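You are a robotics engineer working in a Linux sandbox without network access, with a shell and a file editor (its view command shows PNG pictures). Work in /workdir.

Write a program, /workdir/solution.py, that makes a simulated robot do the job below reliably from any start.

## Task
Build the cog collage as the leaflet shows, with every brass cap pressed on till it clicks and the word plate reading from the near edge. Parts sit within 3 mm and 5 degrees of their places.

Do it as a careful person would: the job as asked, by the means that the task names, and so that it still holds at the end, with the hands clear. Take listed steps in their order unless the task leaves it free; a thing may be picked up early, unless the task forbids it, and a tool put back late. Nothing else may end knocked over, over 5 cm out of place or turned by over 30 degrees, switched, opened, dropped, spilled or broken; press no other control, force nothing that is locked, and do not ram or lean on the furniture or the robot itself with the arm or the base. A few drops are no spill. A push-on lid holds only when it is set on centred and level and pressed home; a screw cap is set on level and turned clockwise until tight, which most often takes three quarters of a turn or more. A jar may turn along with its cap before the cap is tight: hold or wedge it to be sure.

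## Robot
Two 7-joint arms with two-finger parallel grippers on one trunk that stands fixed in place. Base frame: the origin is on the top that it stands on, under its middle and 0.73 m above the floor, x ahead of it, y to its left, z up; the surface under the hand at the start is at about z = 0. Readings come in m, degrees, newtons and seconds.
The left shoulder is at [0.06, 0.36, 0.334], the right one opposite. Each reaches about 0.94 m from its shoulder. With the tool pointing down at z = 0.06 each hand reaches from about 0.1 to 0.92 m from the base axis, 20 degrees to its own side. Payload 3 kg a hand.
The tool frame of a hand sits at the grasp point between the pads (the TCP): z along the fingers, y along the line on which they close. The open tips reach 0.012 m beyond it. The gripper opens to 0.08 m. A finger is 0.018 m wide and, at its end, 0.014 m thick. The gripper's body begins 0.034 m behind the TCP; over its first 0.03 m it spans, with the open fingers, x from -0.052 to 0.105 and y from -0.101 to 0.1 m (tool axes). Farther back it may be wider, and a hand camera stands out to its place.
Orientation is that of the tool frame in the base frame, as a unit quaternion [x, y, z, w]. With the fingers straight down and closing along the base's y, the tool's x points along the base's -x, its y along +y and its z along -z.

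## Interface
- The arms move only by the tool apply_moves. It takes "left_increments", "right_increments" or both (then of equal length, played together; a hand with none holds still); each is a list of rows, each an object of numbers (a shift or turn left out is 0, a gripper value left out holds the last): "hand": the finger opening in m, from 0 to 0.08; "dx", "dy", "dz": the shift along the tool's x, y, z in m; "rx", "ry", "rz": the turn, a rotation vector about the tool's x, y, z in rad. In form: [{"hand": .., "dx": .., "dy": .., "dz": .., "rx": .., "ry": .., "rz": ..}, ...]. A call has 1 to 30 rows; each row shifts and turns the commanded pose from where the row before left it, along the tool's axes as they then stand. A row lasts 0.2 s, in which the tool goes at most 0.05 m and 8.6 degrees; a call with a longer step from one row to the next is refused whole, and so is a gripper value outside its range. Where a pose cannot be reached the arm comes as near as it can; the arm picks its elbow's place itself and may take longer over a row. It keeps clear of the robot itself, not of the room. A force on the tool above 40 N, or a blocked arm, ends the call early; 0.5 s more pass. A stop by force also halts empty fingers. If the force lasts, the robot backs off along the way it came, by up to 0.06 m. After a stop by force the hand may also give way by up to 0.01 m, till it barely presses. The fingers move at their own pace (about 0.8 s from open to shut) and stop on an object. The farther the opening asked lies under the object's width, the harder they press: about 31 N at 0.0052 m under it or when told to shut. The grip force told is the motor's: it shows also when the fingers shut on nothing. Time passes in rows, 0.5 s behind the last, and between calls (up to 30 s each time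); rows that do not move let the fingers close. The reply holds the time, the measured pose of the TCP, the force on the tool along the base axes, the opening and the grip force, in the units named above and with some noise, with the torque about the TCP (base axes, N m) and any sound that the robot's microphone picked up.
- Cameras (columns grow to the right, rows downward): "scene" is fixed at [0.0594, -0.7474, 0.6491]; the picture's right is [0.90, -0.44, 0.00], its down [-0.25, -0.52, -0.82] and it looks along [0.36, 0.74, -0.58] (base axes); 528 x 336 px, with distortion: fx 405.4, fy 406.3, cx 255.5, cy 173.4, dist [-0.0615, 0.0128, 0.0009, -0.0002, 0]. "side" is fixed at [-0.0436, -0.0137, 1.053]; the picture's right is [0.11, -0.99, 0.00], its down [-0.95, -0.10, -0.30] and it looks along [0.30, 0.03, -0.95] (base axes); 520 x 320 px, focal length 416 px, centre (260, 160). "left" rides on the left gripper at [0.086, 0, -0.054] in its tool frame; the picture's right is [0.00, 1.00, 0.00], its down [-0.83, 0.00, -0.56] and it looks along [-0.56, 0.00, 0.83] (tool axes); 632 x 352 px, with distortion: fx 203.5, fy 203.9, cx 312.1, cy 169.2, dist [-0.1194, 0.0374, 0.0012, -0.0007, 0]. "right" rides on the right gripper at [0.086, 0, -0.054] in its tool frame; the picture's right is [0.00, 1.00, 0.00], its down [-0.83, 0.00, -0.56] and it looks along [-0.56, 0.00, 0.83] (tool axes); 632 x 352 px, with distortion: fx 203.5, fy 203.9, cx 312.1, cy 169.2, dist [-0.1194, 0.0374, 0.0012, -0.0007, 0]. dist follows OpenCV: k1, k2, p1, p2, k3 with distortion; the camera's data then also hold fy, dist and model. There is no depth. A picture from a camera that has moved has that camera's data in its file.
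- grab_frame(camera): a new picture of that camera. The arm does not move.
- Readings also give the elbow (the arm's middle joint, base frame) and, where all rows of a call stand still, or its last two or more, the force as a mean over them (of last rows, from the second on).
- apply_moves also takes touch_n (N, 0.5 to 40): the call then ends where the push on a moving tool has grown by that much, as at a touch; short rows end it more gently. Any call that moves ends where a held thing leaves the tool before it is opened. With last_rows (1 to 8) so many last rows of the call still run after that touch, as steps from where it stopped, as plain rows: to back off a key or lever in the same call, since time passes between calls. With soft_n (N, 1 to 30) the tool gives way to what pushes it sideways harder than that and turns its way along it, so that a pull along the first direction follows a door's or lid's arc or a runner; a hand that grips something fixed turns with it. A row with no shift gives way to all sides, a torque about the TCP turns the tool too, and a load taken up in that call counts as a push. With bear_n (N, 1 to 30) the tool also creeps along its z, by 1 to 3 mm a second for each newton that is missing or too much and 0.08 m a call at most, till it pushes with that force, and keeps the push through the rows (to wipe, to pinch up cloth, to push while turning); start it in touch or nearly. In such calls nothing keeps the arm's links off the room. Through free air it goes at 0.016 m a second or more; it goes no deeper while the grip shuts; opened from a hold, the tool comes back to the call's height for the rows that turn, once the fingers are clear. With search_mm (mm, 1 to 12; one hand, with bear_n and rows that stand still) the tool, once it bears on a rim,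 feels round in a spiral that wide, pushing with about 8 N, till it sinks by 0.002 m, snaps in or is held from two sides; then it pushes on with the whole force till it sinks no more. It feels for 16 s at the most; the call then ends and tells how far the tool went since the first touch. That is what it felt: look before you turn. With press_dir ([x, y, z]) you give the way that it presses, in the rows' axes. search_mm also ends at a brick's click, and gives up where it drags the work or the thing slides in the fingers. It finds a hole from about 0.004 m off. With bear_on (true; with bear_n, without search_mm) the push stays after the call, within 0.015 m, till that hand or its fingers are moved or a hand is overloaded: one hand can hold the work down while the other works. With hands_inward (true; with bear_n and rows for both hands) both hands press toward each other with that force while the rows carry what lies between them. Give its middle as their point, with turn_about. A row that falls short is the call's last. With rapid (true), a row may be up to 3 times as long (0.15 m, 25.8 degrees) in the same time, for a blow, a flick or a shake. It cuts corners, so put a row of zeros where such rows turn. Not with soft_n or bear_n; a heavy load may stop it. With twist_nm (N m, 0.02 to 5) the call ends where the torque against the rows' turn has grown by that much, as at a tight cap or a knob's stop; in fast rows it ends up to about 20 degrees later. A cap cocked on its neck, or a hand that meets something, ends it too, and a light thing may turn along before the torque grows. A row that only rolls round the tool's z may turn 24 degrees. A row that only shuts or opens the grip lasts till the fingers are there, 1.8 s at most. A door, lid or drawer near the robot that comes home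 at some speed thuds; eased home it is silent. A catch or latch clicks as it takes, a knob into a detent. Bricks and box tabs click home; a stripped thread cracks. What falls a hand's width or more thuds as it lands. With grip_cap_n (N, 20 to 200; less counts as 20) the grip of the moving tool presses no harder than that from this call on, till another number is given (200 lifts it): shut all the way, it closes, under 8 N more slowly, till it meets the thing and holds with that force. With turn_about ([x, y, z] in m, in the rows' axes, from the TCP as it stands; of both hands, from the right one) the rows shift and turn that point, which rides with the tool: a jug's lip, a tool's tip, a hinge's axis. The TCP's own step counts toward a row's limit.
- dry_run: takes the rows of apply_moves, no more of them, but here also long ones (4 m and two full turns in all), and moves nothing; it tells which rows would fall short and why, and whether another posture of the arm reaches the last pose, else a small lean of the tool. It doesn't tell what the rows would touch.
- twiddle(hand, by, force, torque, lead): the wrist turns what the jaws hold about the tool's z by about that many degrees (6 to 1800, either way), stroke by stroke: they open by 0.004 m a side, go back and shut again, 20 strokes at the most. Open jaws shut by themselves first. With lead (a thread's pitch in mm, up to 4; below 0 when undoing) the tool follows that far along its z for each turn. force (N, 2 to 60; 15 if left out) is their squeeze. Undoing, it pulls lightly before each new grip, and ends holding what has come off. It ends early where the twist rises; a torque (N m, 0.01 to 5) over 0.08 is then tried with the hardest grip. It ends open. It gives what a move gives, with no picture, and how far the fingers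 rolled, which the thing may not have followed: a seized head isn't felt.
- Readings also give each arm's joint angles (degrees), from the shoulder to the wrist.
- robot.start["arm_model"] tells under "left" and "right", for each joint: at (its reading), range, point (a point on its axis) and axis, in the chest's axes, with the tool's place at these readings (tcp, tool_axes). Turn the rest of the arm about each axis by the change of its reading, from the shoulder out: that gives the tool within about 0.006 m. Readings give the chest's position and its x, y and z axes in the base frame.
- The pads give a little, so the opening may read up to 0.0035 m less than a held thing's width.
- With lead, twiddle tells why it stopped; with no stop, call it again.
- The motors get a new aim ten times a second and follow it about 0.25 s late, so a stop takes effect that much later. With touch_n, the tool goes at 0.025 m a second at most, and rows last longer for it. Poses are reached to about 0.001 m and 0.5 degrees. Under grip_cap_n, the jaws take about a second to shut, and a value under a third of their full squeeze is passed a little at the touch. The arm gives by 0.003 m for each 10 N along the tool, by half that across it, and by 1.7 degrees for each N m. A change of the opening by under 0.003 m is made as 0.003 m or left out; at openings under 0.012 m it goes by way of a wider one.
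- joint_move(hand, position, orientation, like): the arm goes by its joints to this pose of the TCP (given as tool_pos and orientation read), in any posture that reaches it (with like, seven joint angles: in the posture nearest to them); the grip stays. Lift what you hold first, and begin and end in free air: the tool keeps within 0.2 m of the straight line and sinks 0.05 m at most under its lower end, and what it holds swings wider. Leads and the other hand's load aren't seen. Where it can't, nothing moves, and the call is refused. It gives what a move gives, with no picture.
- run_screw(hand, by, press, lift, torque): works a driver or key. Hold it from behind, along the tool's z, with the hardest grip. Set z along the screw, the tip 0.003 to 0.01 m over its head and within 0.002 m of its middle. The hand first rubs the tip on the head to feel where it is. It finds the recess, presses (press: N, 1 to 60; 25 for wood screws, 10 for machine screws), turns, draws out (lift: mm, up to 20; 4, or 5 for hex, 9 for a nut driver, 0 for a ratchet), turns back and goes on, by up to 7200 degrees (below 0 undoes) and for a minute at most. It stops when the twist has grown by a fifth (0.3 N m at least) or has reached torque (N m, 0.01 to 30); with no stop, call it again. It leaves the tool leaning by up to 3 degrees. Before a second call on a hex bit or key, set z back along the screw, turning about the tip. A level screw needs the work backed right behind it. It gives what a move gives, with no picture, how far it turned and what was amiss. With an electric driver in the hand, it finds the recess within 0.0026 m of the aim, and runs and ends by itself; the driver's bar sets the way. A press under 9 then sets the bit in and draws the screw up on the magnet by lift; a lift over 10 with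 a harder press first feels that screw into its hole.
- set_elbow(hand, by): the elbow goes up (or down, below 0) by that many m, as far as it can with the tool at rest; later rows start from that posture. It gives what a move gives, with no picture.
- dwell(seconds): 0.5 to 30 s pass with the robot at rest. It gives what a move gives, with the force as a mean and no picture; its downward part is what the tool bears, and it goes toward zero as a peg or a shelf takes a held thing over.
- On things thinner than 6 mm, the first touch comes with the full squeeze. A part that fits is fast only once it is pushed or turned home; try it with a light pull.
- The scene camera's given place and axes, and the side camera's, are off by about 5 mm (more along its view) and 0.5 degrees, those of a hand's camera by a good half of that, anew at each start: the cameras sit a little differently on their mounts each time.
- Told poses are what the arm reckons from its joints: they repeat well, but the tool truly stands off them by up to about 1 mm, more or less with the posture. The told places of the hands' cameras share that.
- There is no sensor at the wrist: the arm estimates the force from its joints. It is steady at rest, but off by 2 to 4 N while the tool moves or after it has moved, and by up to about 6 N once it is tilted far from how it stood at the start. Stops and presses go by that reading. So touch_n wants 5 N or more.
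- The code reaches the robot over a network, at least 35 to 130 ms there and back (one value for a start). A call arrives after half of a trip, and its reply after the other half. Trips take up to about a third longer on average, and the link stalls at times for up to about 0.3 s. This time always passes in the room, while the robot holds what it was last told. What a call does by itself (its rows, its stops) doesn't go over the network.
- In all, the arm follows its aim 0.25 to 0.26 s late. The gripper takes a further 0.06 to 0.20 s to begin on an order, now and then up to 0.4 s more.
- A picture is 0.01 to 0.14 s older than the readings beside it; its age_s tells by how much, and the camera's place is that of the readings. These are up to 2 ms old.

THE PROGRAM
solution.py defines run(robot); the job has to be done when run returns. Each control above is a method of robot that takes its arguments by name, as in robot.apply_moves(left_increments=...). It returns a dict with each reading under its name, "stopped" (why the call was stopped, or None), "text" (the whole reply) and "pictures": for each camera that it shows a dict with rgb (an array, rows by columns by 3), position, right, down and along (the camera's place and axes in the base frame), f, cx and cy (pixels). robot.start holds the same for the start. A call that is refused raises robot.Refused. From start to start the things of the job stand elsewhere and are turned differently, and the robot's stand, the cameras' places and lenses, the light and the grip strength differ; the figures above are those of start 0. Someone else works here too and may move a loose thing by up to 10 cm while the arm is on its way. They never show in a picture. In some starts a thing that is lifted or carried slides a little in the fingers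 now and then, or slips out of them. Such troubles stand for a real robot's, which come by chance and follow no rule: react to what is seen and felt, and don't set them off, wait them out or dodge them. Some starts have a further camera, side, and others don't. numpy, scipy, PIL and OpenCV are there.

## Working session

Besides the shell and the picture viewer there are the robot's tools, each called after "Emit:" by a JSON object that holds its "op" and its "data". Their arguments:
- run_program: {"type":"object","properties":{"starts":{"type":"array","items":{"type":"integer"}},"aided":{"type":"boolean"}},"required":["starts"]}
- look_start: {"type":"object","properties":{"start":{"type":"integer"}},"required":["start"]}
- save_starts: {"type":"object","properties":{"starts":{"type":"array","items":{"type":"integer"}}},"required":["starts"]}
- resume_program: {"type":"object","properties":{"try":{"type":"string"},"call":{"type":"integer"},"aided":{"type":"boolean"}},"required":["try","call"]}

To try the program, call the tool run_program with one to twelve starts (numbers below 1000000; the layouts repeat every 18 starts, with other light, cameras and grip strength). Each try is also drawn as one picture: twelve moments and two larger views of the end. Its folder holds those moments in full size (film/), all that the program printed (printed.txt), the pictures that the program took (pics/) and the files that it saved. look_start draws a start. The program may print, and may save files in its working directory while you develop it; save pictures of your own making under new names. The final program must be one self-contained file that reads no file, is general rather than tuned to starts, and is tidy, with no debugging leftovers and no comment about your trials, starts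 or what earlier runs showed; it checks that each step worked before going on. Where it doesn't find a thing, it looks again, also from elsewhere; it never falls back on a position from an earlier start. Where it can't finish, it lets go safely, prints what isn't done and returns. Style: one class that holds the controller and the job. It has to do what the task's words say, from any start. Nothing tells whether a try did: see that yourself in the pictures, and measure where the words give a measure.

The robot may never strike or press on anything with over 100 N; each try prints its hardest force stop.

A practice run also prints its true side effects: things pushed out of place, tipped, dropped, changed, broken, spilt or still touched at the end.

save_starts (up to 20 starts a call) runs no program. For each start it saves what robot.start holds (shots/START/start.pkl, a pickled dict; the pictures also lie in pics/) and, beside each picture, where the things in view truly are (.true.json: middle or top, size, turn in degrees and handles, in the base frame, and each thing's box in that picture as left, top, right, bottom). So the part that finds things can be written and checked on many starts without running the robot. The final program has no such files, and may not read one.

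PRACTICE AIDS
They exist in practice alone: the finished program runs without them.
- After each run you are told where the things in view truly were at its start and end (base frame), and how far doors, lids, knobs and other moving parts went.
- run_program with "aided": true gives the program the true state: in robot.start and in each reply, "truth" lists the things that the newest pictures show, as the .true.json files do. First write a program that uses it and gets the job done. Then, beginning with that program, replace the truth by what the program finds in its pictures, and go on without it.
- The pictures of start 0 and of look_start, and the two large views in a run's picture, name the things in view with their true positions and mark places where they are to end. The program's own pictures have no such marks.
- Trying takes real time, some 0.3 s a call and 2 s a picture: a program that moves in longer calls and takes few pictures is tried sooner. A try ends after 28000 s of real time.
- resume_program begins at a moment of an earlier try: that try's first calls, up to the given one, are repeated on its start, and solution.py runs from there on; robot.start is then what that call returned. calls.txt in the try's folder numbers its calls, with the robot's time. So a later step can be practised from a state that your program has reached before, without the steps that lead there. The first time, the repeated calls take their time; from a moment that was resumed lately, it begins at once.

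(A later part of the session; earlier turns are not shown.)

```bash
cd /workdir && cat src/f_plan.py src/g_move.py
```

```text
    # ---------------------------------------------------------------- planning

    def map_terrain(self):
        """The height map of what is fixed: table, mat, board with its brackets and posts, leaflet."""
        x, y, _ = np.moveaxis(carry(np.linalg.inv(self.frame), MAP), -1, 0)
        beyond = np.abs([x, y]) - BOARD_SIZE[:2, None, None] / 2
        brackets = ((beyond > -0.03) & (beyond < 9 * MM)).all(0) * self.frame[2, 3]
        leaflet = np.clip((x - self.mat[1, 0] - 0.008) * LEAFLET_SLOPE, 0, LEAFLET_HEIGHT)
        self.terrain = np.float32(np.max([self.ground(MAP), brackets, leaflet * (np.abs(y) < LEAFLET_WIDTH / 2)], 0))
        self.leaflet_back = self.frame[0, 3] + self.mat[1, 0] + LEAFLET_DEPTH
        for post in POSTS.values():
            self.terrain[np.hypot(x - post[0], y - post[1]) < 3 * MM] = self.frame[2, 3] + post[2]

    def relief(self, without=None):
        """Height maps of all that stands about, with a tight, a loose and a wide margin."""
        heights = self.terrain.copy()
        bodies = [(seat.kind, self.seat_pose(seat)) for seat in self.seats(True)]
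        for kind, place in bodies + [(part.kind, part.pose) for part in self.loose if part is not without]:
            points = carry(place, kind.solid)
            np.maximum.at(heights, cells(points), points[:, 2])
        wide = np.maximum(cv2.dilate(heights, np.ones((31, 31))) + 0.012, 0.045)
        heights[MAP[..., 0] > self.leaflet_back] = 1.0
        for shoulder in SHOULDER.values():
            for radius, height in ((round(PILLAR / MM), 0.15), (70, 0.5)):
                cv2.circle(heights, [int(index) for index in cells(shoulder)[::-1]], radius, height, -1)
        tight, loose = [cv2.dilate(heights, cv2.getStructuringElement(cv2.MORPH_ELLIPSE, (size, size)))
                        for size in (4, 11)]
        return Record(tight=tight + 0.5 * MM, loose=loose + 0.5 * MM, wide=wide)

    def polar(self, places):
        """Tool poses as the flange's reach and bearing from the shoulder, height, twist, pitch and roll."""
        x, y, _ = (places[:, :3, 3] - FLANGE * places[:, :3, 2] - SHOULDER[self.hand]).T
        bearing = np.degrees(np.arctan2(y, x))
        spin, pitch, roll = Rotation.from_matrix(DOWN @ places[:, :3, :3]).as_euler("ZYX", degrees=True).T
        twist = wrap(45 * SIDE[self.hand] - spin - bearing)
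        return np.stack([np.hypot(x, y), bearing, places[:, 2, 3], twist, pitch, roll], 1)

    def from_polar(self, values):
        """The inverse of polar."""
        reach, bearing, height, twist, pitch, roll = values.T
        axes = orient(twist + bearing - 45 * SIDE[self.hand], pitch, roll)
        position = SHOULDER[self.hand] + turn("z", bearing)[..., 0] * reach[:, None] + FLANGE * axes[..., 2]
        return pose(np.c_[position[:, :2], height], axes)

    def extension(self, places):
        """How far the wrist is from the shoulder at these tool poses."""
        along = places[..., :3, 2]
        flange = places[..., :3, 3] - FLANGE * along - SHOULDER[self.hand]
        outward = unit(flange - along * (flange * along).sum(-1, keepdims=True))
        return np.linalg.norm(flange - 0.088 * outward, axis=-1)

    def eased(self, places):
        """The tool poses, moved away from a shoulder where the hand would graze it or the arm fold too tightly."""
        for _, (hand, shoulder) in product(range(3), SHOULDER.items()):
            outward = unit((places[..., :3, 3] - FLANGE * places[..., :3, 2] - shoulder) * [1, 1, 0])
            body = carry(places, HAND_BODY[::5]) - shoulder
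            room = np.linalg.norm(body[..., :2], axis=-1).min(-1) - PILLAR - 0.012
            if hand == self.hand:
                room = np.minimum(room, self.extension(places) - 0.225)
            places = shifted(places, outward * np.maximum(-room, 0)[..., None])
        return places

    def near(self, goal):
        """The tool pose from which the fingers go straight to goal, keeping to their own plane."""
        return self.eased(shifted(goal, LIFT * unit(UP - goal[2, 1] * goal[:3, 1])))

    def strain(self, places):
        """A cost for how near the arm comes to its limits at and just above each pose; infinite beyond."""
        wrist = self.extension(np.array([places, shifted(places, UP * LIFT)]))
        near, far, twist = wrist.min(0), wrist.max(0), np.abs(self.polar(places)[:, 3])
        flange = places[:, :2, 3] - FLANGE * places[:, :2, 2]
        apart = np.linalg.norm(flange - SHOULDER[OTHER[self.hand]][:2], axis=1)
        cost = 12 * ramp(near, 0.275, 0.215) ** 2 + 3 * ramp(far, 0.66, 0.715) + 2 * ramp(twist, 100, 155)
        cost += 6 * ramp(apart, 0.27, 0.19) ** 2
        return np.where((near > 0.215) & (far < 0.715) & (twist < 155) & (apart > 0.19), cost, np.inf)

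    def route(self, start, goal, points, relief):
        """Tool poses that rise from start, swing round the shoulder over everything and sink to goal."""
        corners = self.polar(np.array([start, start, goal, goal]))
        if np.abs(corners[0] - corners[3])[[1, 3, 4, 5]].max() > 10:
            corners[1:3, 0] = np.maximum(corners[1:3, 0], 0.33)
        legs = [corners[:1]]
        for first, last in zip(corners, corners[1:]):
            reach, bearing, height, twist, pitch, roll = last - first
            angle = np.linalg.norm([twist + bearing, pitch, roll])
            count = max(np.hypot(reach, height) / 0.03, abs(bearing) / 3.5, angle / 7.5)
            legs.append(np.linspace(first, last, int(np.ceil(count)) + 1)[1:])
        path = self.from_polar(np.vstack(legs))
        heights = path[:, 2, 3] + np.maximum([overlap(relief.wide, place, points) for place in path], 0)
        heights = np.max([heights, np.r_[heights[1:], 0], np.r_[0, heights[:-1]]], 0)
        path[:, 2, 3] = np.minimum(np.maximum.accumulate(heights), np.maximum.accumulate(heights[::-1])[::-1])
        return [*self.eased(path[[0, *range(len(path))]]), goal]

    def falls_short(self, stations, points, relief):
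        """Asks the robot which of these tool poses in turn is the first that it can't get to; None if none."""
        path, share = [], 30 // len(stations)
        for start, goal in zip([self.aim[self.hand], *stations], stations):
            route = self.route(start, goal, points, relief)
            path += [route[index] for index in np.linspace(0, len(route) - 2, share - 4).round().astype(int)]
            path += [self.near(goal), *between(self.near(goal), goal, count=3)]
        try:
            answer = self.robot.dry_run(**{self.hand + "_increments": self.rows(path)})["text"]
        except self.robot.Refused:
            return len(stations) - 1
        row = re.search(r"fall short: row (\d+)", answer)
        return row and (int(row[1]) - 1) // share

    def choose(self, options, cost, openings, relief, limit=np.inf):
        """The cheapest option, a series of tool poses, that is clear of everything and in reach; or None."""
        strain = self.strain(options.reshape(-1, 4, 4)).reshape(len(options), -1)
        cost = np.where(strain[:, 0] < limit, cost + strain.sum(1), np.inf)
        for failed in self.failed:
            change = np.abs(options - failed)
            cost += 10 * (change.max((2, 3)).min(1) < 0.2) * (change[..., 3].max(2).min(1) < 0.015)
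        twists = np.c_[np.full(len(options), self.polar(self.aim[self.hand][None])[0, 3]),
                       self.polar(options.reshape(-1, 4, 4))[:, 3].reshape(len(options), -1)]
        cost = np.add.outer([0, 2.5], cost + np.abs(np.diff(twists)).sum(1) / 200)
        bodies = [hand_points(opening) for opening in openings]
        allowed, known, refusals = np.ones(len(options), bool), {}, 0

        def clear(margin, station, place):
            key = margin, station, place.round(4).tobytes()
            if key not in known:
                known[key] = overlap((relief.loose, relief.tight)[margin], place, bodies[station]) < 0
            return known[key]

        for index in np.argsort(cost, None)[:np.isfinite(cost).sum()]:
            margin, which = divmod(index, len(options))
            if allowed[which] and all(clear(margin, *station) for station in enumerate(options[which])):
                station = self.falls_short(options[which], bodies[0], relief)
                if station is None:
                    return options[which]
                change = np.abs(options[:, station] - options[which, station])
                allowed &= (change.max((1, 2)) > 0.04) | (change[:, :2, 3].max(1) > 3 * MM)
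                refusals += 1
                if refusals == 40:
                    break
        return None

    def grasps(self, part, step=15):
        """Tool poses that take hold of a part, so many degrees apart, and a cost for each."""
        kind, axes = part.kind, part.pose[:3, :3]
        yaws, shifts, floor = np.arange(0, 360, step), [0], kind.floor
        if kind is PLATE:
            yaws, shifts = [0, 180], np.arange(-30, 31, 10) * MM
        elif kind.shape == "peg":
            floor, shifts = (kind.solid @ axes[2]).min(), np.array([0, -2, 2, -4.5, 4.5]) * MM
            axes = turn("z", np.degrees(np.arctan2(axes[1, 2], axes[0, 2])))
        yaw, pitch, shift, air = np.array(list(product(yaws, PITCHES, shifts, np.array([2, 3.5, 5.2, 7]) * MM))).T
        tool = orient(yaw, pitch)
        height = floor + air - 5 * MM * tool[:, 2, 2] + 9 * MM * np.abs(tool[:, 2, 0])
        bite = turn("z", yaw)[..., 0] * shift[:, None] + UP * height[:, None]
        places = pose(bite - 7 * MM * tool[..., 2], tool)
        across, _, along = carry(np.linalg.inv(places), UP[None] * (floor + 8 * MM))[:, 0].T
        covered = (np.abs(across) < 9 * MM) & (along < 12 * MM) | (kind is PLATE)
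        places = pose(part.pose[:3, 3], axes) @ places
        askew = np.abs(np.abs(places[:, :3, 1] @ part.pose[:3, 2]) - 0.5) < 0.4
        cost = np.abs(pitch) / 6 + np.abs(shift) / (0.03 if kind is PLATE else 0.001) + air / 0.003
        return places[covered], (cost + 12 * askew + 12 * (air > 6 * MM))[covered]

    def plan_fitting(self, part, seat, relief):
        """Tool poses to take a part and to leave it on its seat, or None."""
        kind = part.kind
        picks, cost = self.grasps(part)
        ends = spun(self.seat_pose(seat), np.arange(kind.turns) * 360 / kind.turns)
        puts = ends[:, None] @ np.linalg.inv(part.pose) @ picks
        options = np.stack([np.broadcast_to(picks, puts.shape), puts], 2)
        upright = (puts[..., 2, 2] < -np.cos(np.radians(21))) & (np.abs(puts[..., 2, 1]) < 0.05)
        if not upright.any():
            return None
        cost = cost + np.degrees(np.arccos(np.clip(-puts[..., 2, 2], -1, 1))) / 10
        return self.choose(options[upright], cost[upright], (kind.width + 8 * MM, kind.width + 5 * MM), relief, 6)

    def free_spot(self, near, relief):
        """A place on the mat with room all round, well within the working hand's reach."""
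        level = self.frame[2, 3] - BOARD_SIZE[2]
        room = cv2.distanceTransform(np.uint8(np.abs(relief.tight - level) < 2 * MM), cv2.DIST_L2, 5) * MM
        reach = np.linalg.norm((MAP - SHOULDER[self.hand])[..., :2], axis=-1)
        behind = np.maximum(MAP[..., 0] - self.leaflet_back + LEAFLET_DEPTH + 0.11, 0)
        worth = np.minimum(room, 0.07) - 0.3 * np.maximum(np.abs(reach - 0.4) - 0.07, 0) - 0.15 * behind
        worth -= 0.03 * np.linalg.norm(MAP - near, axis=-1)
        return MAP.reshape(-1, 3)[worth.argmax()] + UP * level

    def plan_shifting(self, part, relief):
        """Tool poses to take a part and to set it down in the open, as nearly upright as can be; or None."""
        kind = part.kind
        picks, cost = self.grasps(part, 7.5)
        if kind.shape == "peg":  # Beside the open fingers' middle, a small part is swept to it as they close.
            aside = pose(np.outer([0, 1, -1], [0, (0.072 - kind.width) / 2, 0]), np.eye(3))
            picks, cost = (picks[:, None] @ aside).reshape(-1, 4, 4), np.add.outer(cost, [0, 12, 12]).ravel()
        cost = cost + self.strain(picks)
        usable = list(islice((index for index in np.argsort(cost)[:np.isfinite(cost).sum()] if overlap(
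            relief.tight, picks[index], hand_points(opening_for(part, picks[index]))) < 0), 800))
        if not usable:
            return None
        picks, cost = picks[usable], cost[usable]
        spot = self.free_spot(part.pose[:3, 3], relief)
        yaw, pitch, fall = np.array(list(product(np.arange(0, 360, 30), PITCHES, (0.5 * MM, 3 * MM)))).T
        held = gripped(part, picks)
        ends = pose([0, 0, 0], orient(yaw, pitch))[:, None] @ held
        lowest = (ends[..., 2, :3] @ (kind.outline if kind.holes else -UP[None] * kind.half).T).min(-1)
        ends[..., :3, 3] = spot + UP * (fall[:, None] - lowest)[..., None]
        tilt = np.degrees(np.arccos(np.clip(alignment(kind, ends[..., :3, 2], UP), -1, 1)))
        options = np.stack([np.broadcast_to(picks, ends.shape), ends @ np.linalg.inv(held)], 2)
        useful = tilt < (tilt.min() + 75 if kind.holes else 1)
        cost = cost + tilt / 2 + fall[:, None] / 0.002 + (kind is PLATE) * 4 * ends[..., :3, 0] @ self.frame[:3, 1]
        return self.choose(options[useful], cost[useful], (kind.width + 8 * MM, kind.width + 5 * MM), relief)

    def plan_pushing(self, part, relief):
        """Tool poses that push a part to where the fingers have room, and take it there; or None."""
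        kind, middle = part.kind, part.pose[:3, 3]
        if part.pose[2, 2] < 0.99:
            return None
        picks, pick_cost = self.grasps(part)
        plain = (picks[:, 2, 2] < -0.99) & (pick_cost < 1.7)
        picks, pick_cost = picks[plain], pick_cost[plain]
        facing = np.degrees(np.arctan2(part.pose[1, 1], part.pose[0, 1]))
        options, cost = [], []
        headings = facing + np.arange(0, 360, 180 if kind is PLATE else 30)
        for heading, way in product(headings, np.arange(8, 65, 4) * MM):
            ahead = turn("z", heading)[:, 0]
            if abs(overlap(relief.tight, shifted(part.pose, ahead * way), kind.solid)) > 3 * MM:
                continue
            for flip, pitch in product((0, 180), PITCHES):
                tool = orient(heading + flip, pitch)
                tips = FINGER[FINGER[:, 2] > 0] @ tool.T
                touch = middle + ahead * ((kind.solid @ part.pose[:3, :3].T @ ahead).min() - (tips @ ahead).max())
                touch[2] = middle[2] - kind.half + 2 * MM - tips[:, 2].min()
                push = pose([touch - ahead * 3 * MM, touch + ahead * way], tool)
                options += [[*push, pick] for pick in shifted(picks, ahead * way)]
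                cost += list(pick_cost + abs(pitch) / 10 + way / 0.05)
        if not options:
            return None
        return self.choose(np.array(options), np.array(cost), (kind.radius, kind.radius, kind.width + 8 * MM), relief)

    # ---------------------------------------------------------------- moving

    def rows(self, path):
        """The steps from the commanded pose along a path."""
        steps = np.linalg.inv([self.aim[self.hand], *path[:-1]]) @ path
        values = np.c_[steps[:, :3, 3], Rotation.from_matrix(steps[:, :3, :3]).as_rotvec()]
        return [dict(zip(("dx", "dy", "dz", "rx", "ry", "rz"), row)) for row in values.tolist()]

    def command(self, rows, **options):
        """Plays rows on the working hand; True if nothing stopped them."""
        self.state = self.robot.apply_moves(**{self.hand + "_increments": rows}, **options)
        return not self.state["stopped"]

    def clicked(self):
        """Whether the microphone picked up a click during the last move."""
        return "snap" in self.state["text"].partition("heard:")[2]

    def follow(self, path, stride=0.045, **options):
        """Moves the tool through the poses; True if nothing stopped it."""
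        while len(path):
            fine = [step for start, goal in zip([self.aim[self.hand], *path], path)
                    for step in between(start, goal, stride, 8.4)]
            stretch, path = fine[:30], fine[30:]
            arrived = self.command(self.rows(stretch), **options)
            self.aim[self.hand] = tool = self.tool(self.hand)
            error = np.abs(tool - stretch[-1])
            if not arrived or path and (error[:3, 3].max() > 0.03 or error.max() > 0.3):
                return False
            if error[:3, 3].max() < 1.5 * MM and error.max() < 0.02:
                self.aim[self.hand] = between(tool, stretch[-1], count=2)[0]
        return True

    def settle(self, goal, tolerance=0.7 * MM):
        """Corrects what is left of the way to goal; True if the tool is about there."""
        for _ in range(3):
            if np.abs(self.tool(self.hand) - goal)[:3, 3].max() < tolerance:
                break
            if not self.follow([goal], 0.025):
                return False
        return np.abs(self.tool(self.hand) - goal)[:3, 3].max() < 2 * tolerance + MM

    def travel(self, goal, relief=None):
        """Takes the tool over everything to goal; True if it got there."""
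        points = hand_points(self.opening())
        if self.held:
            points = np.vstack([points, carry(self.held.pose, self.held.kind.solid[::7])])
        path = self.route(self.aim[self.hand], goal, points, relief or self.relief())
        return self.follow(path[:-1]) and self.settle(path[-2], 2 * MM) and self.settle(goal, 2 * MM)

    def grip(self, opening):
        self.command([{"hand": float(min(opening, 0.08))}])

    def bear(self, force, **options):
        """Presses straight down, at rest; True if something clicked."""
        self.command([{"dz": 0.0}] * 5, bear_n=force, press_dir=(-self.tool(self.hand)[2, :3]).tolist(), **options)
        self.aim[self.hand] = self.tool(self.hand)
        return self.clicked()

    def contorted(self):
        """Whether the working arm's elbow has swung far to the side."""
        return abs(self.state[self.hand + "_joint angles"][2]) > 55

    def park(self):
        """Takes the working hand out to its own side, clear of the work, with the elbow up."""
        hand, side = self.hand, SIDE[self.hand]
        rest = pose([0.4, 0.62 * side, 0.32], orient(35 * side))
        self.travel(rest)
        if self.contorted() and self.tool(hand)[2, 3] > 0.25:
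            with suppress(self.robot.Refused):
                self.state = self.robot.joint_move(
                    hand=hand, position=rest[:3, 3].tolist(), like=[35 * side, 10, 0, 130, 0, 40, 0],
                    orientation=Rotation.from_matrix(rest[:3, :3]).as_quat().tolist())
                self.aim[hand] = self.tool(hand)

    def work_with(self, hand):
        """Makes this hand the working one, with the other out of its way."""
        if self.hand != hand or self.contorted():
            self.park()
        self.hand = hand
```

```bash
cd /workdir && cat src/h_job.py src/z_dev.py
```

```text
    # ---------------------------------------------------------------- looking

    def view_from(self, place, relief=None):
        """Goes to a tool pose, opens the fingers there and takes a picture."""
        if not self.travel(place, relief):
            self.failed.append(place)
        if self.opening() < 0.078 and overlap(self.relief().loose, self.tool(self.hand), hand_points(0.08)) < 0:
            self.grip(0.08)
        return self.photo()

    def sweep(self, reach):
        """Pictures from above of the working hand's half of the table."""
        side = SIDE[self.hand]
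        return [self.view_from(pose([reach + 0.02 * (y > 0.4), y * side, 0.3], orient(-90 * side, 34)))
                for y in (0.5, 0.32, 0.14)]

    def study_board(self, rough, overview):
        """Calibrates the working hand's camera on the board and finds the posts; True if that worked."""
        side = SIDE[self.hand]
        views = []
        for x, y, yaw, pitch, distance in (
                (0, 0, 170, 0, 0.2), (0.03, 0.04, 110, 10, 0.16), (0, -0.04, 50, 0, 0.2),
                (-0.02, -0.05, 0, 30, 0.18), (-0.02, 0.05, 0, 30, 0.18), (0, 0, -60, 0, 0.2)):
            place = aimed(rough[:3, 3] + [x, y * side, 0], orient(-yaw * side, pitch), distance)
            if np.isfinite(self.strain(place[None])[0]) and self.travel(place):
                views.append(self.photo())
        views += [view for view in overview if view.hand == self.hand][1:]
        board = self.calibrate(views, rough)
        board = board if board is None else self.find_posts(views, board)
        if board is None:
            return False
        self.board[self.hand] = board
        for view in overview:
            view.camera = view.told @ self.mount[view.hand]
        return True

    def get_bearings(self):
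        """Finds the board, the mat and the loose parts; True if the board was found."""
        self.hand = "right"
        for reach in (0.38, 0.42, 0.35):
            views = []
            for hand in SIDE:
                self.work_with(hand)
                views += self.sweep(reach)
            self.frame = self.find_board(views)
            if self.frame is None:
                continue
            self.mat = self.find_mat(views)
            self.map_terrain()
            rough, found = self.frame, []
            for view in views:
                self.balance(view)
            for hand in ("right", "left"):
                self.work_with(hand)
                found.append(self.study_board(rough, views))
            if all(found):
                self.frame = between(*self.board.values(), count=2)[0]
                self.mat = self.find_mat(views)
                self.map_terrain()
                self.loose = self.spot_parts(views)
                return True
        return False

    def look_again(self, reach):
        """Finds the loose parts anew, with both hands."""
        views = []
        for hand in sorted(SIDE, key=lambda hand: hand != self.hand):
            self.work_with(hand)
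            views += self.sweep(reach)
        self.loose = self.spot_parts(views)

    def watch(self):
        """Pictures of the board from the same three places each time."""
        return [self.view_from(aimed(self.frame[:3, 3] + [0, y * SIDE[self.hand], 0], orient(0, pitch), 0.18, up=14))
                for y, pitch in ((0.07, 30), (0, 2), (-0.07, 30))]

    def find_on_board(self, kind):
        """The part that has come to lie on the board since this hand last watched it, or None."""
        if self.hand not in self.before:
            return None
        views = self.watch()
        for view, before in zip(views, self.before[self.hand]):
            view.colour -= lighting(view.colour - before.colour)
            view.before = before
        return self.spot_fallen(kind, views)

    def look_at(self, target, earlier):
        """A close picture of a point from another side than the earlier ones, or None."""
        yaw, pitch, distance, right, up = np.array(list(product(
            np.arange(0, 360, 15), (-15, -4, 10, 22, 34, 46), (0.14, 0.17, 0.21), (0, -28, 28), (0, 22)))).T
        places = aimed(target, orient(yaw, pitch), distance, right, up)
        sights = unit(target - (places @ CAMERA)[:, :3, 3])
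        cost = np.abs(pitch + 4) / 15 + distance / 0.03 + (np.abs(right) + up) / 20
        for view in earlier:
            cost += 8 * ramp(sights @ unit(target - view.told[:3, 3]), 0.45, 1.0) ** 2
        relief = self.relief()
        relief.tight = np.maximum(relief.loose, relief.wide - 0.01)
        relief.loose = np.maximum(relief.loose, relief.wide)
        option = self.choose(places[:, None], cost + 9 * (sights[:, 2] > -0.6), [0.08], relief)
        return option if option is None else self.view_from(option[0], relief)

    def on_board(self, part):
        return self.ground(part.pose[None, :3, 3])[0] > self.frame[2, 3] - MM

    def inspect(self, part):
        """Measures a loose part from close by; False if it isn't there, None if this hand can't see it."""
        if part.fallen or self.on_board(part):
            found = self.find_on_board(part.kind)
            if found:
                part.pose, part.fallen = found.pose, True
            if part.fallen:
                return bool(found)
        views, found = [], None
        while len(views) < 4 and not (found and found.lead > 0.15):
            view = self.look_at(part.pose[:3, 3], views)
            if view is None:
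                break
            views.append(view)
            if len(views) > 1:
                found = self.identify(part, views)
                seated = any(gap(self.seat_pose(seat), found.pose) < 6 * MM for seat in self.seats(True))
                if found.each.min() < 0.3 or seated:
                    return False
                part.kind, part.pose = found.kind, found.pose
        return found and True

    def sees(self, kind, place):
        """Whether a new picture shows such a part at this pose."""
        return self.scorer(kind, [self.photo()], place[:3, 3])(place[None])[0, 0] > 0.3

    # ---------------------------------------------------------------- handling

    def holding(self):
        """Whether the opening suits the held part and is what it was when the fingers closed."""
        kind, opening = self.held.kind, self.opening()
        least = 2 * min(kind.radius, kind.half) if kind.shape == "peg" else kind.width
        return least - 3.5 * MM < opening < kind.width + 2 * MM and abs(opening - self.held.width) < 2 * MM

    def above(self, goal):
        return self.tool(self.hand)[2, 3] - goal[2, 3]

    def descend(self, goal):
        """Lowers the tool gently until it touches; returns how far above goal it ended."""
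        self.follow([goal], 3 * MM, touch_n=6)
        return self.above(goal)

    def grasp(self, part, pick):
        """Closes the fingers on a part; True if they hold it."""
        near = self.near(pick)
        if not self.travel(self.eased(shifted(pick, UP * 0.045))):
            return False
        if not (part.fallen or self.sees(part.kind, part.pose)):
            return False
        self.grip(opening_for(part, pick))
        if not (self.follow([near], touch_n=8) and self.settle(near) and self.descend(pick) < 2.5 * MM):
            return False
        if self.state["stopped"]:
            self.follow([shifted(self.aim[self.hand], UP * MM)])
        self.grip(0)
        self.held = Record(kind=part.kind, pose=gripped(part, self.tool(self.hand)), width=self.opening())
        return self.holding()

    def take(self, part, pick):
        """Grips a part and lifts it; True if it came along."""
        if self.grasp(part, pick) and self.follow([self.near(pick)], 0.015) and self.holding():
            self.loose = [other for other in self.loose if other is not part]
            return True
        self.failed.append(pick)
        self.let_go()
        return False

    def let_go(self):
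        """Opens the fingers a little and draws them up."""
        if self.held:
            self.grip(max(self.opening() + 6 * MM, self.held.kind.width))
            self.held = None
        self.settle(shifted(self.tool(self.hand), UP * LIFT), 2 * MM)

    def put_down(self, goal=None):
        """Sets down what the fingers hold on a free part of the mat, and notes where to look for it."""
        relief, held = self.relief(), self.held
        if goal is None:
            place = self.aim[self.hand] @ held.pose
            foot = [*place[:2, 3], carry(place, held.kind.solid)[:, 2].min()]
            goal = shifted(self.aim[self.hand], self.free_spot(place[:3, 3], relief) - foot)
        if self.opening() > 5 * MM and self.travel(shifted(goal, UP * 0.015), relief):
            self.descend(shifted(goal, -UP * MM))
        lost = self.opening() < 5 * MM
        self.loose.append(loose_part(held.kind, self.tool(self.hand) @ held.pose, 1.0 + lost, self.hand, lost))
        self.let_go()

    def press_home(self, put, width):
        """Presses a cap that touches its post harder and harder; True once it has clicked."""
        if self.clicked() or self.holding() and self.bear(12):
            return True
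        if self.holding() and self.above(put) > 4 * MM and self.bear(12, search_mm=width):
            return True
        return any(self.holding() and self.above(put) < 4 * MM and self.bear(force) for force in (20, 28))

    def slide_home(self, put, width):
        """Feels for the post if a part has come down on top of it; True once it is down."""
        if self.holding() and self.above(put) > 2 * MM:
            self.bear(8, search_mm=width)
        return self.holding() and self.above(put) < 4 * MM

    def fit_on(self, seat, put):
        """Lowers the held part over its post; True if it went on."""
        put = shifted(put, self.seat_pose(seat)[:3, 3] - (put @ self.held.pose)[:3, 3])
        over = shifted(put, UP * (POSTS[seat.posts[0]][2] - seat.level + 5 * MM))
        home = self.press_home if seat.kind is CAP else self.slide_home
        if self.travel(over):
            for width in (4, 7):
                if self.holding() and self.settle(over) and self.holding():
                    self.descend(shifted(put, -UP * MM))
                    if home(put, width):
                        return True
        return False

    def straighten(self, seat, put, angle):
        """Turns a cog back by this angle on its post; put and the result are the tool poses that leave it.

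        The hub may roll a little as the fingers close, so they take it as they left it if they can.
        """
        kind, place = seat.kind, self.seat_pose(seat)
        back = place @ np.linalg.inv(spun(place, angle))
        options = np.array([[put, back @ put], [np.linalg.inv(back) @ put, put]])
        plan = self.choose(options, np.array([0, 5]), (kind.width + 8 * MM, kind.width + 5 * MM), self.relief())
        if plan is None:
            return put
        if self.grasp(loose_part(kind, spun(place, angle), fallen=True), plan[0]):
            self.follow([back @ self.aim[self.hand]])
        self.let_go()
        return plan[1]

    def confirm(self, seat, put):
        """Counts a seat as filled, unless its part is seen to lie off it; a cap has clicked already."""
        kind = seat.kind
        for _ in range(0 if kind is CAP else 3):
            found = self.find_on_board(kind)
            if not found or found.score < 0.4:
                break
            error = np.linalg.inv(self.seat_pose(seat)) @ found.pose
            raised = kind.shape != "peg" and (np.linalg.norm(error[2, :2]) > 0.2 or error[2, 3] > 3.5 * MM)
            if raised or np.linalg.norm(error[:2, 3]) > 7 * MM:
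                self.loose.append(loose_part(kind, found.pose, 2.0, self.hand, True))
                return
            angle = wrap(np.degrees(np.arctan2(error[1, 0], error[0, 0])), 360 / kind.turns)
            if kind.shape != "cog" or abs(angle) < 3:
                break
            put = self.straighten(seat, put, angle)
        seat.done = True
        self.before = {}

    def push(self, part, start, end):
        """Slides a part over the mat with the fingers' edges."""
        self.grip(part.kind.radius)
        if self.travel(shifted(start, UP * 0.025)) and self.descend(start) < 2.5 * MM:
            self.follow([end], touch_n=12)
            way = self.tool(self.hand)[:3, 3] - start[:3, 3]
            part.pose = shifted(part.pose, way - 3 * MM * unit(way))
            self.follow([shifted(self.aim[self.hand], -3 * MM * unit(way))])
        self.let_go()

    def handle(self, part, step):
        """Fits a part, or makes it easier to take; False if the parts have to be looked for again."""
        if self.hand not in self.before and not any(other.fallen for other in self.loose):
            self.before[self.hand] = self.watch()
        found = self.inspect(part)
        if found is False:
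            self.doubts += [] if part.fallen else [part]
            return False
        seats = [seat for seat in step if seat.kind is part.kind and not seat.done]
        seat = max(seats, key=lambda seat: SIDE[self.hand] * self.seat_pose(seat)[1, 3])
        relief = self.relief(without=part)
        certain = found and not (part.fallen and part.kind.shape == "peg")
        middle = part.pose[:3, 3]
        cramped = np.linalg.norm(self.free_spot(middle, relief) - middle) > 0.025
        awkward = found and (part.pose[2, 2] < 0.99 or cramped)
        if certain and (plan := self.plan_fitting(part, seat, relief)) is not None:
            if not self.take(part, plan[0]):
                return True
            if self.fit_on(seat, plan[1]):
                self.let_go()
                self.confirm(seat, plan[1])
            else:
                self.put_down()
        elif awkward and (plan := self.plan_shifting(part, relief)) is not None:
            if self.take(part, plan[0]):
                self.put_down(plan[1])
        elif awkward and (plan := self.plan_pushing(part, relief)) is not None:
            self.push(part, *plan[:2])
        else:
            part.score -= 0.4
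            part.hand, part.fallen = OTHER[self.hand], False
        return True

    # ---------------------------------------------------------------- the job

    def nearer_hand(self, part):
        return part.hand or ("left" if part.pose[1, 3] > self.frame[1, 3] else "right")

    def do_step(self, step):
        """Fills the seats of one of the leaflet's steps; True if all are filled."""
        for attempt in range(10 + 5 * len(step)):
            families = [seat.kind.family for seat in step if not seat.done]
            if not families:
                break
            parts = [part for part in self.loose if part.kind.family in families]
            if parts:
                part = max(parts, key=lambda part: part.score + 0.3 * (self.nearer_hand(part) == self.hand))
                self.work_with(self.nearer_hand(part))
            if not parts or not self.handle(part, step):
                self.look_again((0.38, 0.42, 0.35)[attempt % 3])
        return all(seat.done for seat in step)

    def run(self):
        """Does the steps in their order, clears the hands and tells what is left."""
        try:
            if self.get_bearings():
                all(self.do_step(step) for step in self.steps)
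        except (self.robot.Refused, ValueError, np.linalg.LinAlgError, cv2.error) as error:
            print(f"Stopped early: {error}")
        with suppress(self.robot.Refused):
            if self.held:
                self.put_down()
            self.park()
        for seat in self.seats(False):
            print(f"Not done: the {seat.kind.name} is not fitted (post: {', '.join(seat.posts)}).")


def run(robot):
    with warnings.catch_warnings():
        warnings.simplefilter("ignore", RuntimeWarning)
        CogCollage(robot).run()


# ---- development logging (not part of the final program)
import pickle, time, traceback
np.set_printoptions(suppress=True, linewidth=250, precision=2)
LOG = open('log.txt', 'w'); DEPTH = [0]; SHOTS = []; EVENTS = []; TRUTH = [[]]; CALL = [0]
def log(*a):
    LOG.write('  ' * DEPTH[0] + ' '.join(str(x) for x in a) + '\n'); LOG.flush()
def fmt(x):
    if isinstance(x, np.ndarray) and x.shape == (4, 4):
        if x[2, 2] < -0.3:
            e = Rotation.from_matrix(DOWN @ x[:3, :3]).as_euler('ZYX', degrees=True) * [-1, 1, 1]
            return 'T(%.1f %.1f %.1f|%.0f %.0f %.0f)' % (*x[:3, 3] * 1000, *e)
        return 'P(%.1f %.1f %.1f|yaw%.0f tilt%.0f)' % (*x[:3, 3] * 1000, np.degrees(np.arctan2(x[1, 0], x[0, 0])), np.degrees(np.arccos(np.clip(x[2, 2], -1, 1))))
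    if isinstance(x, np.ndarray) and x.ndim == 3: return '[' + ' '.join(fmt(y) for y in x[:3]) + ']'
    if isinstance(x, np.ndarray): return str(x.round(3)) if x.size < 9 else ''
    if isinstance(x, Record):
        if hasattr(x, 'told'): return 'v%d' % x.n
        if hasattr(x, 'posts'): return 'seat:' + x.posts[0]
        if hasattr(x, 'pose'): return x.kind.name + fmt(x.pose) + ''.join(' %s%s' % (k[0], np.round(getattr(x, k), 2)) for k in ('score', 'lead', 'each') if hasattr(x, k))
        return getattr(x, 'name', '')
    if isinstance(x, list): return '[' + ', '.join(fmt(y) for y in x) + ']'
    if isinstance(x, float): return '%.4f' % x
    return str(x)
def true_of(kind, p, truth):
    key = {'cap': 'cap', 'spacer': 'spacer', 'word plate': 'plate'}.get(kind.family, kind.family)
    T = [t for t in (truth or []) + sum((s['truth'] or [] for s in SHOTS[-3:][::-1] if s['call'] > CALL[0] - 14), []) * (not any(key in t['name'] for t in truth or [])) if 'centre' in t and key in t['name']]
    if not T: return ''
    t = min(T, key=lambda t: np.linalg.norm(t['centre'] - p[:3, 3]))
    per = 360 if kind is PLATE else 360 / np.gcd(kind.teeth, kind.spokes) if kind.shape == 'cog' else 1e-6
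    return 'TRUE %s err%s tilt%d dyaw%.0f' % (t['name'].split()[0], ((p[:3, 3] - t['centre']) * 1000).round(1), t['tilt'], wrap(np.degrees(np.arctan2(p[1, 0], p[0, 0])) - t['yaw'], per))
class Spy:
    def __init__(s, r): s.r = r; s.start = r.start; s.Refused = r.Refused; s.n = s.t = s.stops = 0
    def grab_frame(s, **k):
        s.n += 1; s.last = s.r.grab_frame(**k); TRUTH[0] = s.last.get('truth'); CALL[0] = s.n; return s.last
    def dry_run(s, **k):
        s.n += 1; r = s.r.dry_run(**k)
        if 'every row is in reach' not in r['text']: log('DRY', r['text'][:230].replace('\n', ' '))
        return r
    def joint_move(s, **k):
        s.n += 1; r = s.r.joint_move(**k); log('#%d JOINT' % s.n, r[k['hand'] + '_joint angles'], r['stopped'] or ''); return r
    def apply_moves(s, **k):
        if s.t > GUARD or s.stops > 2: raise RuntimeError('dev guard')
        s.n += 1; r = s.r.apply_moves(**k); h = 'left' if 'left_increments' in k else 'right'
        extra = [l for l in r['text'].split('\n') if not l.startswith(('left_', 'right_', 'time_s', 'chest', 'left joints', 'right joints', 'stopped'))]
        s.t = r['time_s']; s.stops += 'its limit' in (r['stopped'] or ''); extra = [e[:150] for e in extra if not e.startswith('stops so far')]
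        T = pose(r[h + '_tool_pos'], Rotation.from_quat(r[h + '_orientation']).as_matrix())
        log('#%d' % s.n, h[0], len(k[h + '_increments']), {a: b for a, b in k.items() if 'incr' not in a and a != 'press_dir'} or '', fmt(T), 'o%.1f' % (r[h + '_opening'] * 1000), 'F', r[h + '_contact_force'], 'q3,4', r[h + '_joint angles'][2:4], 't', r['time_s'], ('touch' if 'as much as was asked' in r['stopped'] else 'sank' if 'it sank' in r['stopped'] else 'STOP ' + r['stopped'][:130]) if r['stopped'] else '', extra or '')
        return r
def traced(name):
    f = getattr(CogCollage, name)
    def g(self, *a, **k):
        t = time.time(); log('>', name, *[fmt(x) for x in a if not (name == 'handle' and isinstance(x, list))]); DEPTH[0] += 1
        if name == 'identify': EVENTS.append((a[0].kind.name, a[0].pose.copy(), [v.n for v in a[1]]))
        if name == 'spot_fallen': EVENTS.append(('fallen', a[0].name, [v.n for v in a[1]], [v.before.n for v in a[1]]))
        if name == 'spot_parts': EVENTS.append(('spot', [s.done for st in self.steps for s in st], [v.n for v in a[0]]))
        try: r = f(self, *a, **k)
        finally: DEPTH[0] -= 1
        if name == 'spot_parts':
            for p in r: log('   ', fmt(p), true_of(p.kind, p.pose, sum((SHOTS[v.n]['truth'] or [] for v in a[0]), [])))
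        else: log('<', name, fmt(r), true_of(r.kind, r.pose, TRUTH[0]) if name in ('identify', 'spot_fallen') and r else '', '%.1fs' % (time.time() - t))
        return r
    setattr(CogCollage, name, g)
for name in 'find_board find_mat calibrate find_posts spot_parts identify inspect plan_fitting plan_shifting plan_pushing take fit_on put_down push straighten confirm find_on_board spot_fallen handle look_again'.split():
    if hasattr(CogCollage, name): traced(name)
_photo = CogCollage.photo
def photo(self, *a, **k):
    v = _photo(self, *a, **k); v.n = len(SHOTS); pic = dict(self.robot.last['pictures'][self.hand])
    pic['rgb'] = cv2.imencode('.png', pic['rgb'])[1]
    SHOTS.append(dict(cam=self.hand, pic=pic, truth=TRUTH[0], call=self.robot.n, read={k: x for k, x in self.state.items() if k not in ('pictures', 'truth')},
                      held=self.held and (self.held.kind.name, self.held.pose.copy()), done=[s.done for st in self.steps for s in st]))
    log('photo v%d' % v.n, ('held ' + true_of(self.held.kind, self.tool(self.hand) @ self.held.pose, TRUTH[0])) if self.held else '')
    return v
CogCollage.photo = photo
def sees(self, kind, place):
    v = self.scorer(kind, [self.photo()], place[:3, 3])(place[None])[0, 0]; log('sees', kind.name, '%.2f' % v, true_of(kind, place, TRUTH[0])); return v > 0.3
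CogCollage.sees = sees
_settle = CogCollage.descend
def descend(self, goal):
    if self.held and EXTRA: self.photo()
    r = _settle(self, goal)
    if self.held and EXTRA: self.photo()
    return r
CogCollage.descend = descend
EXTRA = False; DROP = {}; GUARD = 2300
_fit_on = CogCollage.fit_on; RNG = [None]
def fit_on(self, seat, put):
    if RNG[0] is None: RNG[0] = np.random.default_rng(int(self.frame[0, 3] * 1e7) % 10000)
    rng = RNG[0]
    if DROP and not getattr(seat, 'dropped', 0) and rng.random() < DROP.get(seat.kind.family, 0):
        seat.dropped = 1
        goal = shifted(put, UP * (POSTS[seat.posts[0]][2] - seat.level + 5 * MM))
        path = self.route(self.aim[self.hand], goal, np.vstack([hand_points(self.opening()), carry(self.held.pose, self.held.kind.solid[::7])]), self.relief())
        ok = [i for i, p in enumerate(path[:-1]) if self.ground(p[None, :3, 3])[0] > self.frame[2, 3] - MM]
        i = rng.choice(ok); path = path[:i + 1]
        path[-1] = shifted(path[-1], [*rng.normal(0, 0.004, 2), 0])
        if self.follow(path):
            log('DROP', fmt(self.tool(self.hand))); self.grip(self.opening() + 0.012); self.grip(0)
        return False
    return _fit_on(self, seat, put)
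CogCollage.fit_on = fit_on
if DROP:
    _do_step = CogCollage.do_step
    def do_step(self, step):
        for seat in step: seat.kind = seat.kind
        if not _do_step(self, step): log('STEP FAILED')
        return True
    CogCollage.do_step = do_step
def run(robot):
    warnings.simplefilter('ignore'); t = time.time()
    job = CogCollage(Spy(robot))
    try: job.run()
    except Exception: log(traceback.format_exc()); print(traceback.format_exc()[-600:])
    pickle.dump(dict(shots=SHOTS, events=EVENTS, setup=(job.board, job.mount, job.bare, job.mat, job.grey, job.frame)), open('dump.pkl', 'wb'))
    print('real %.0fs cpu %.0fs sim %.0fs calls %d pics %d' % (time.time() - t, time.process_time(), job.state['time_s'], job.robot.n, len(SHOTS)))
```

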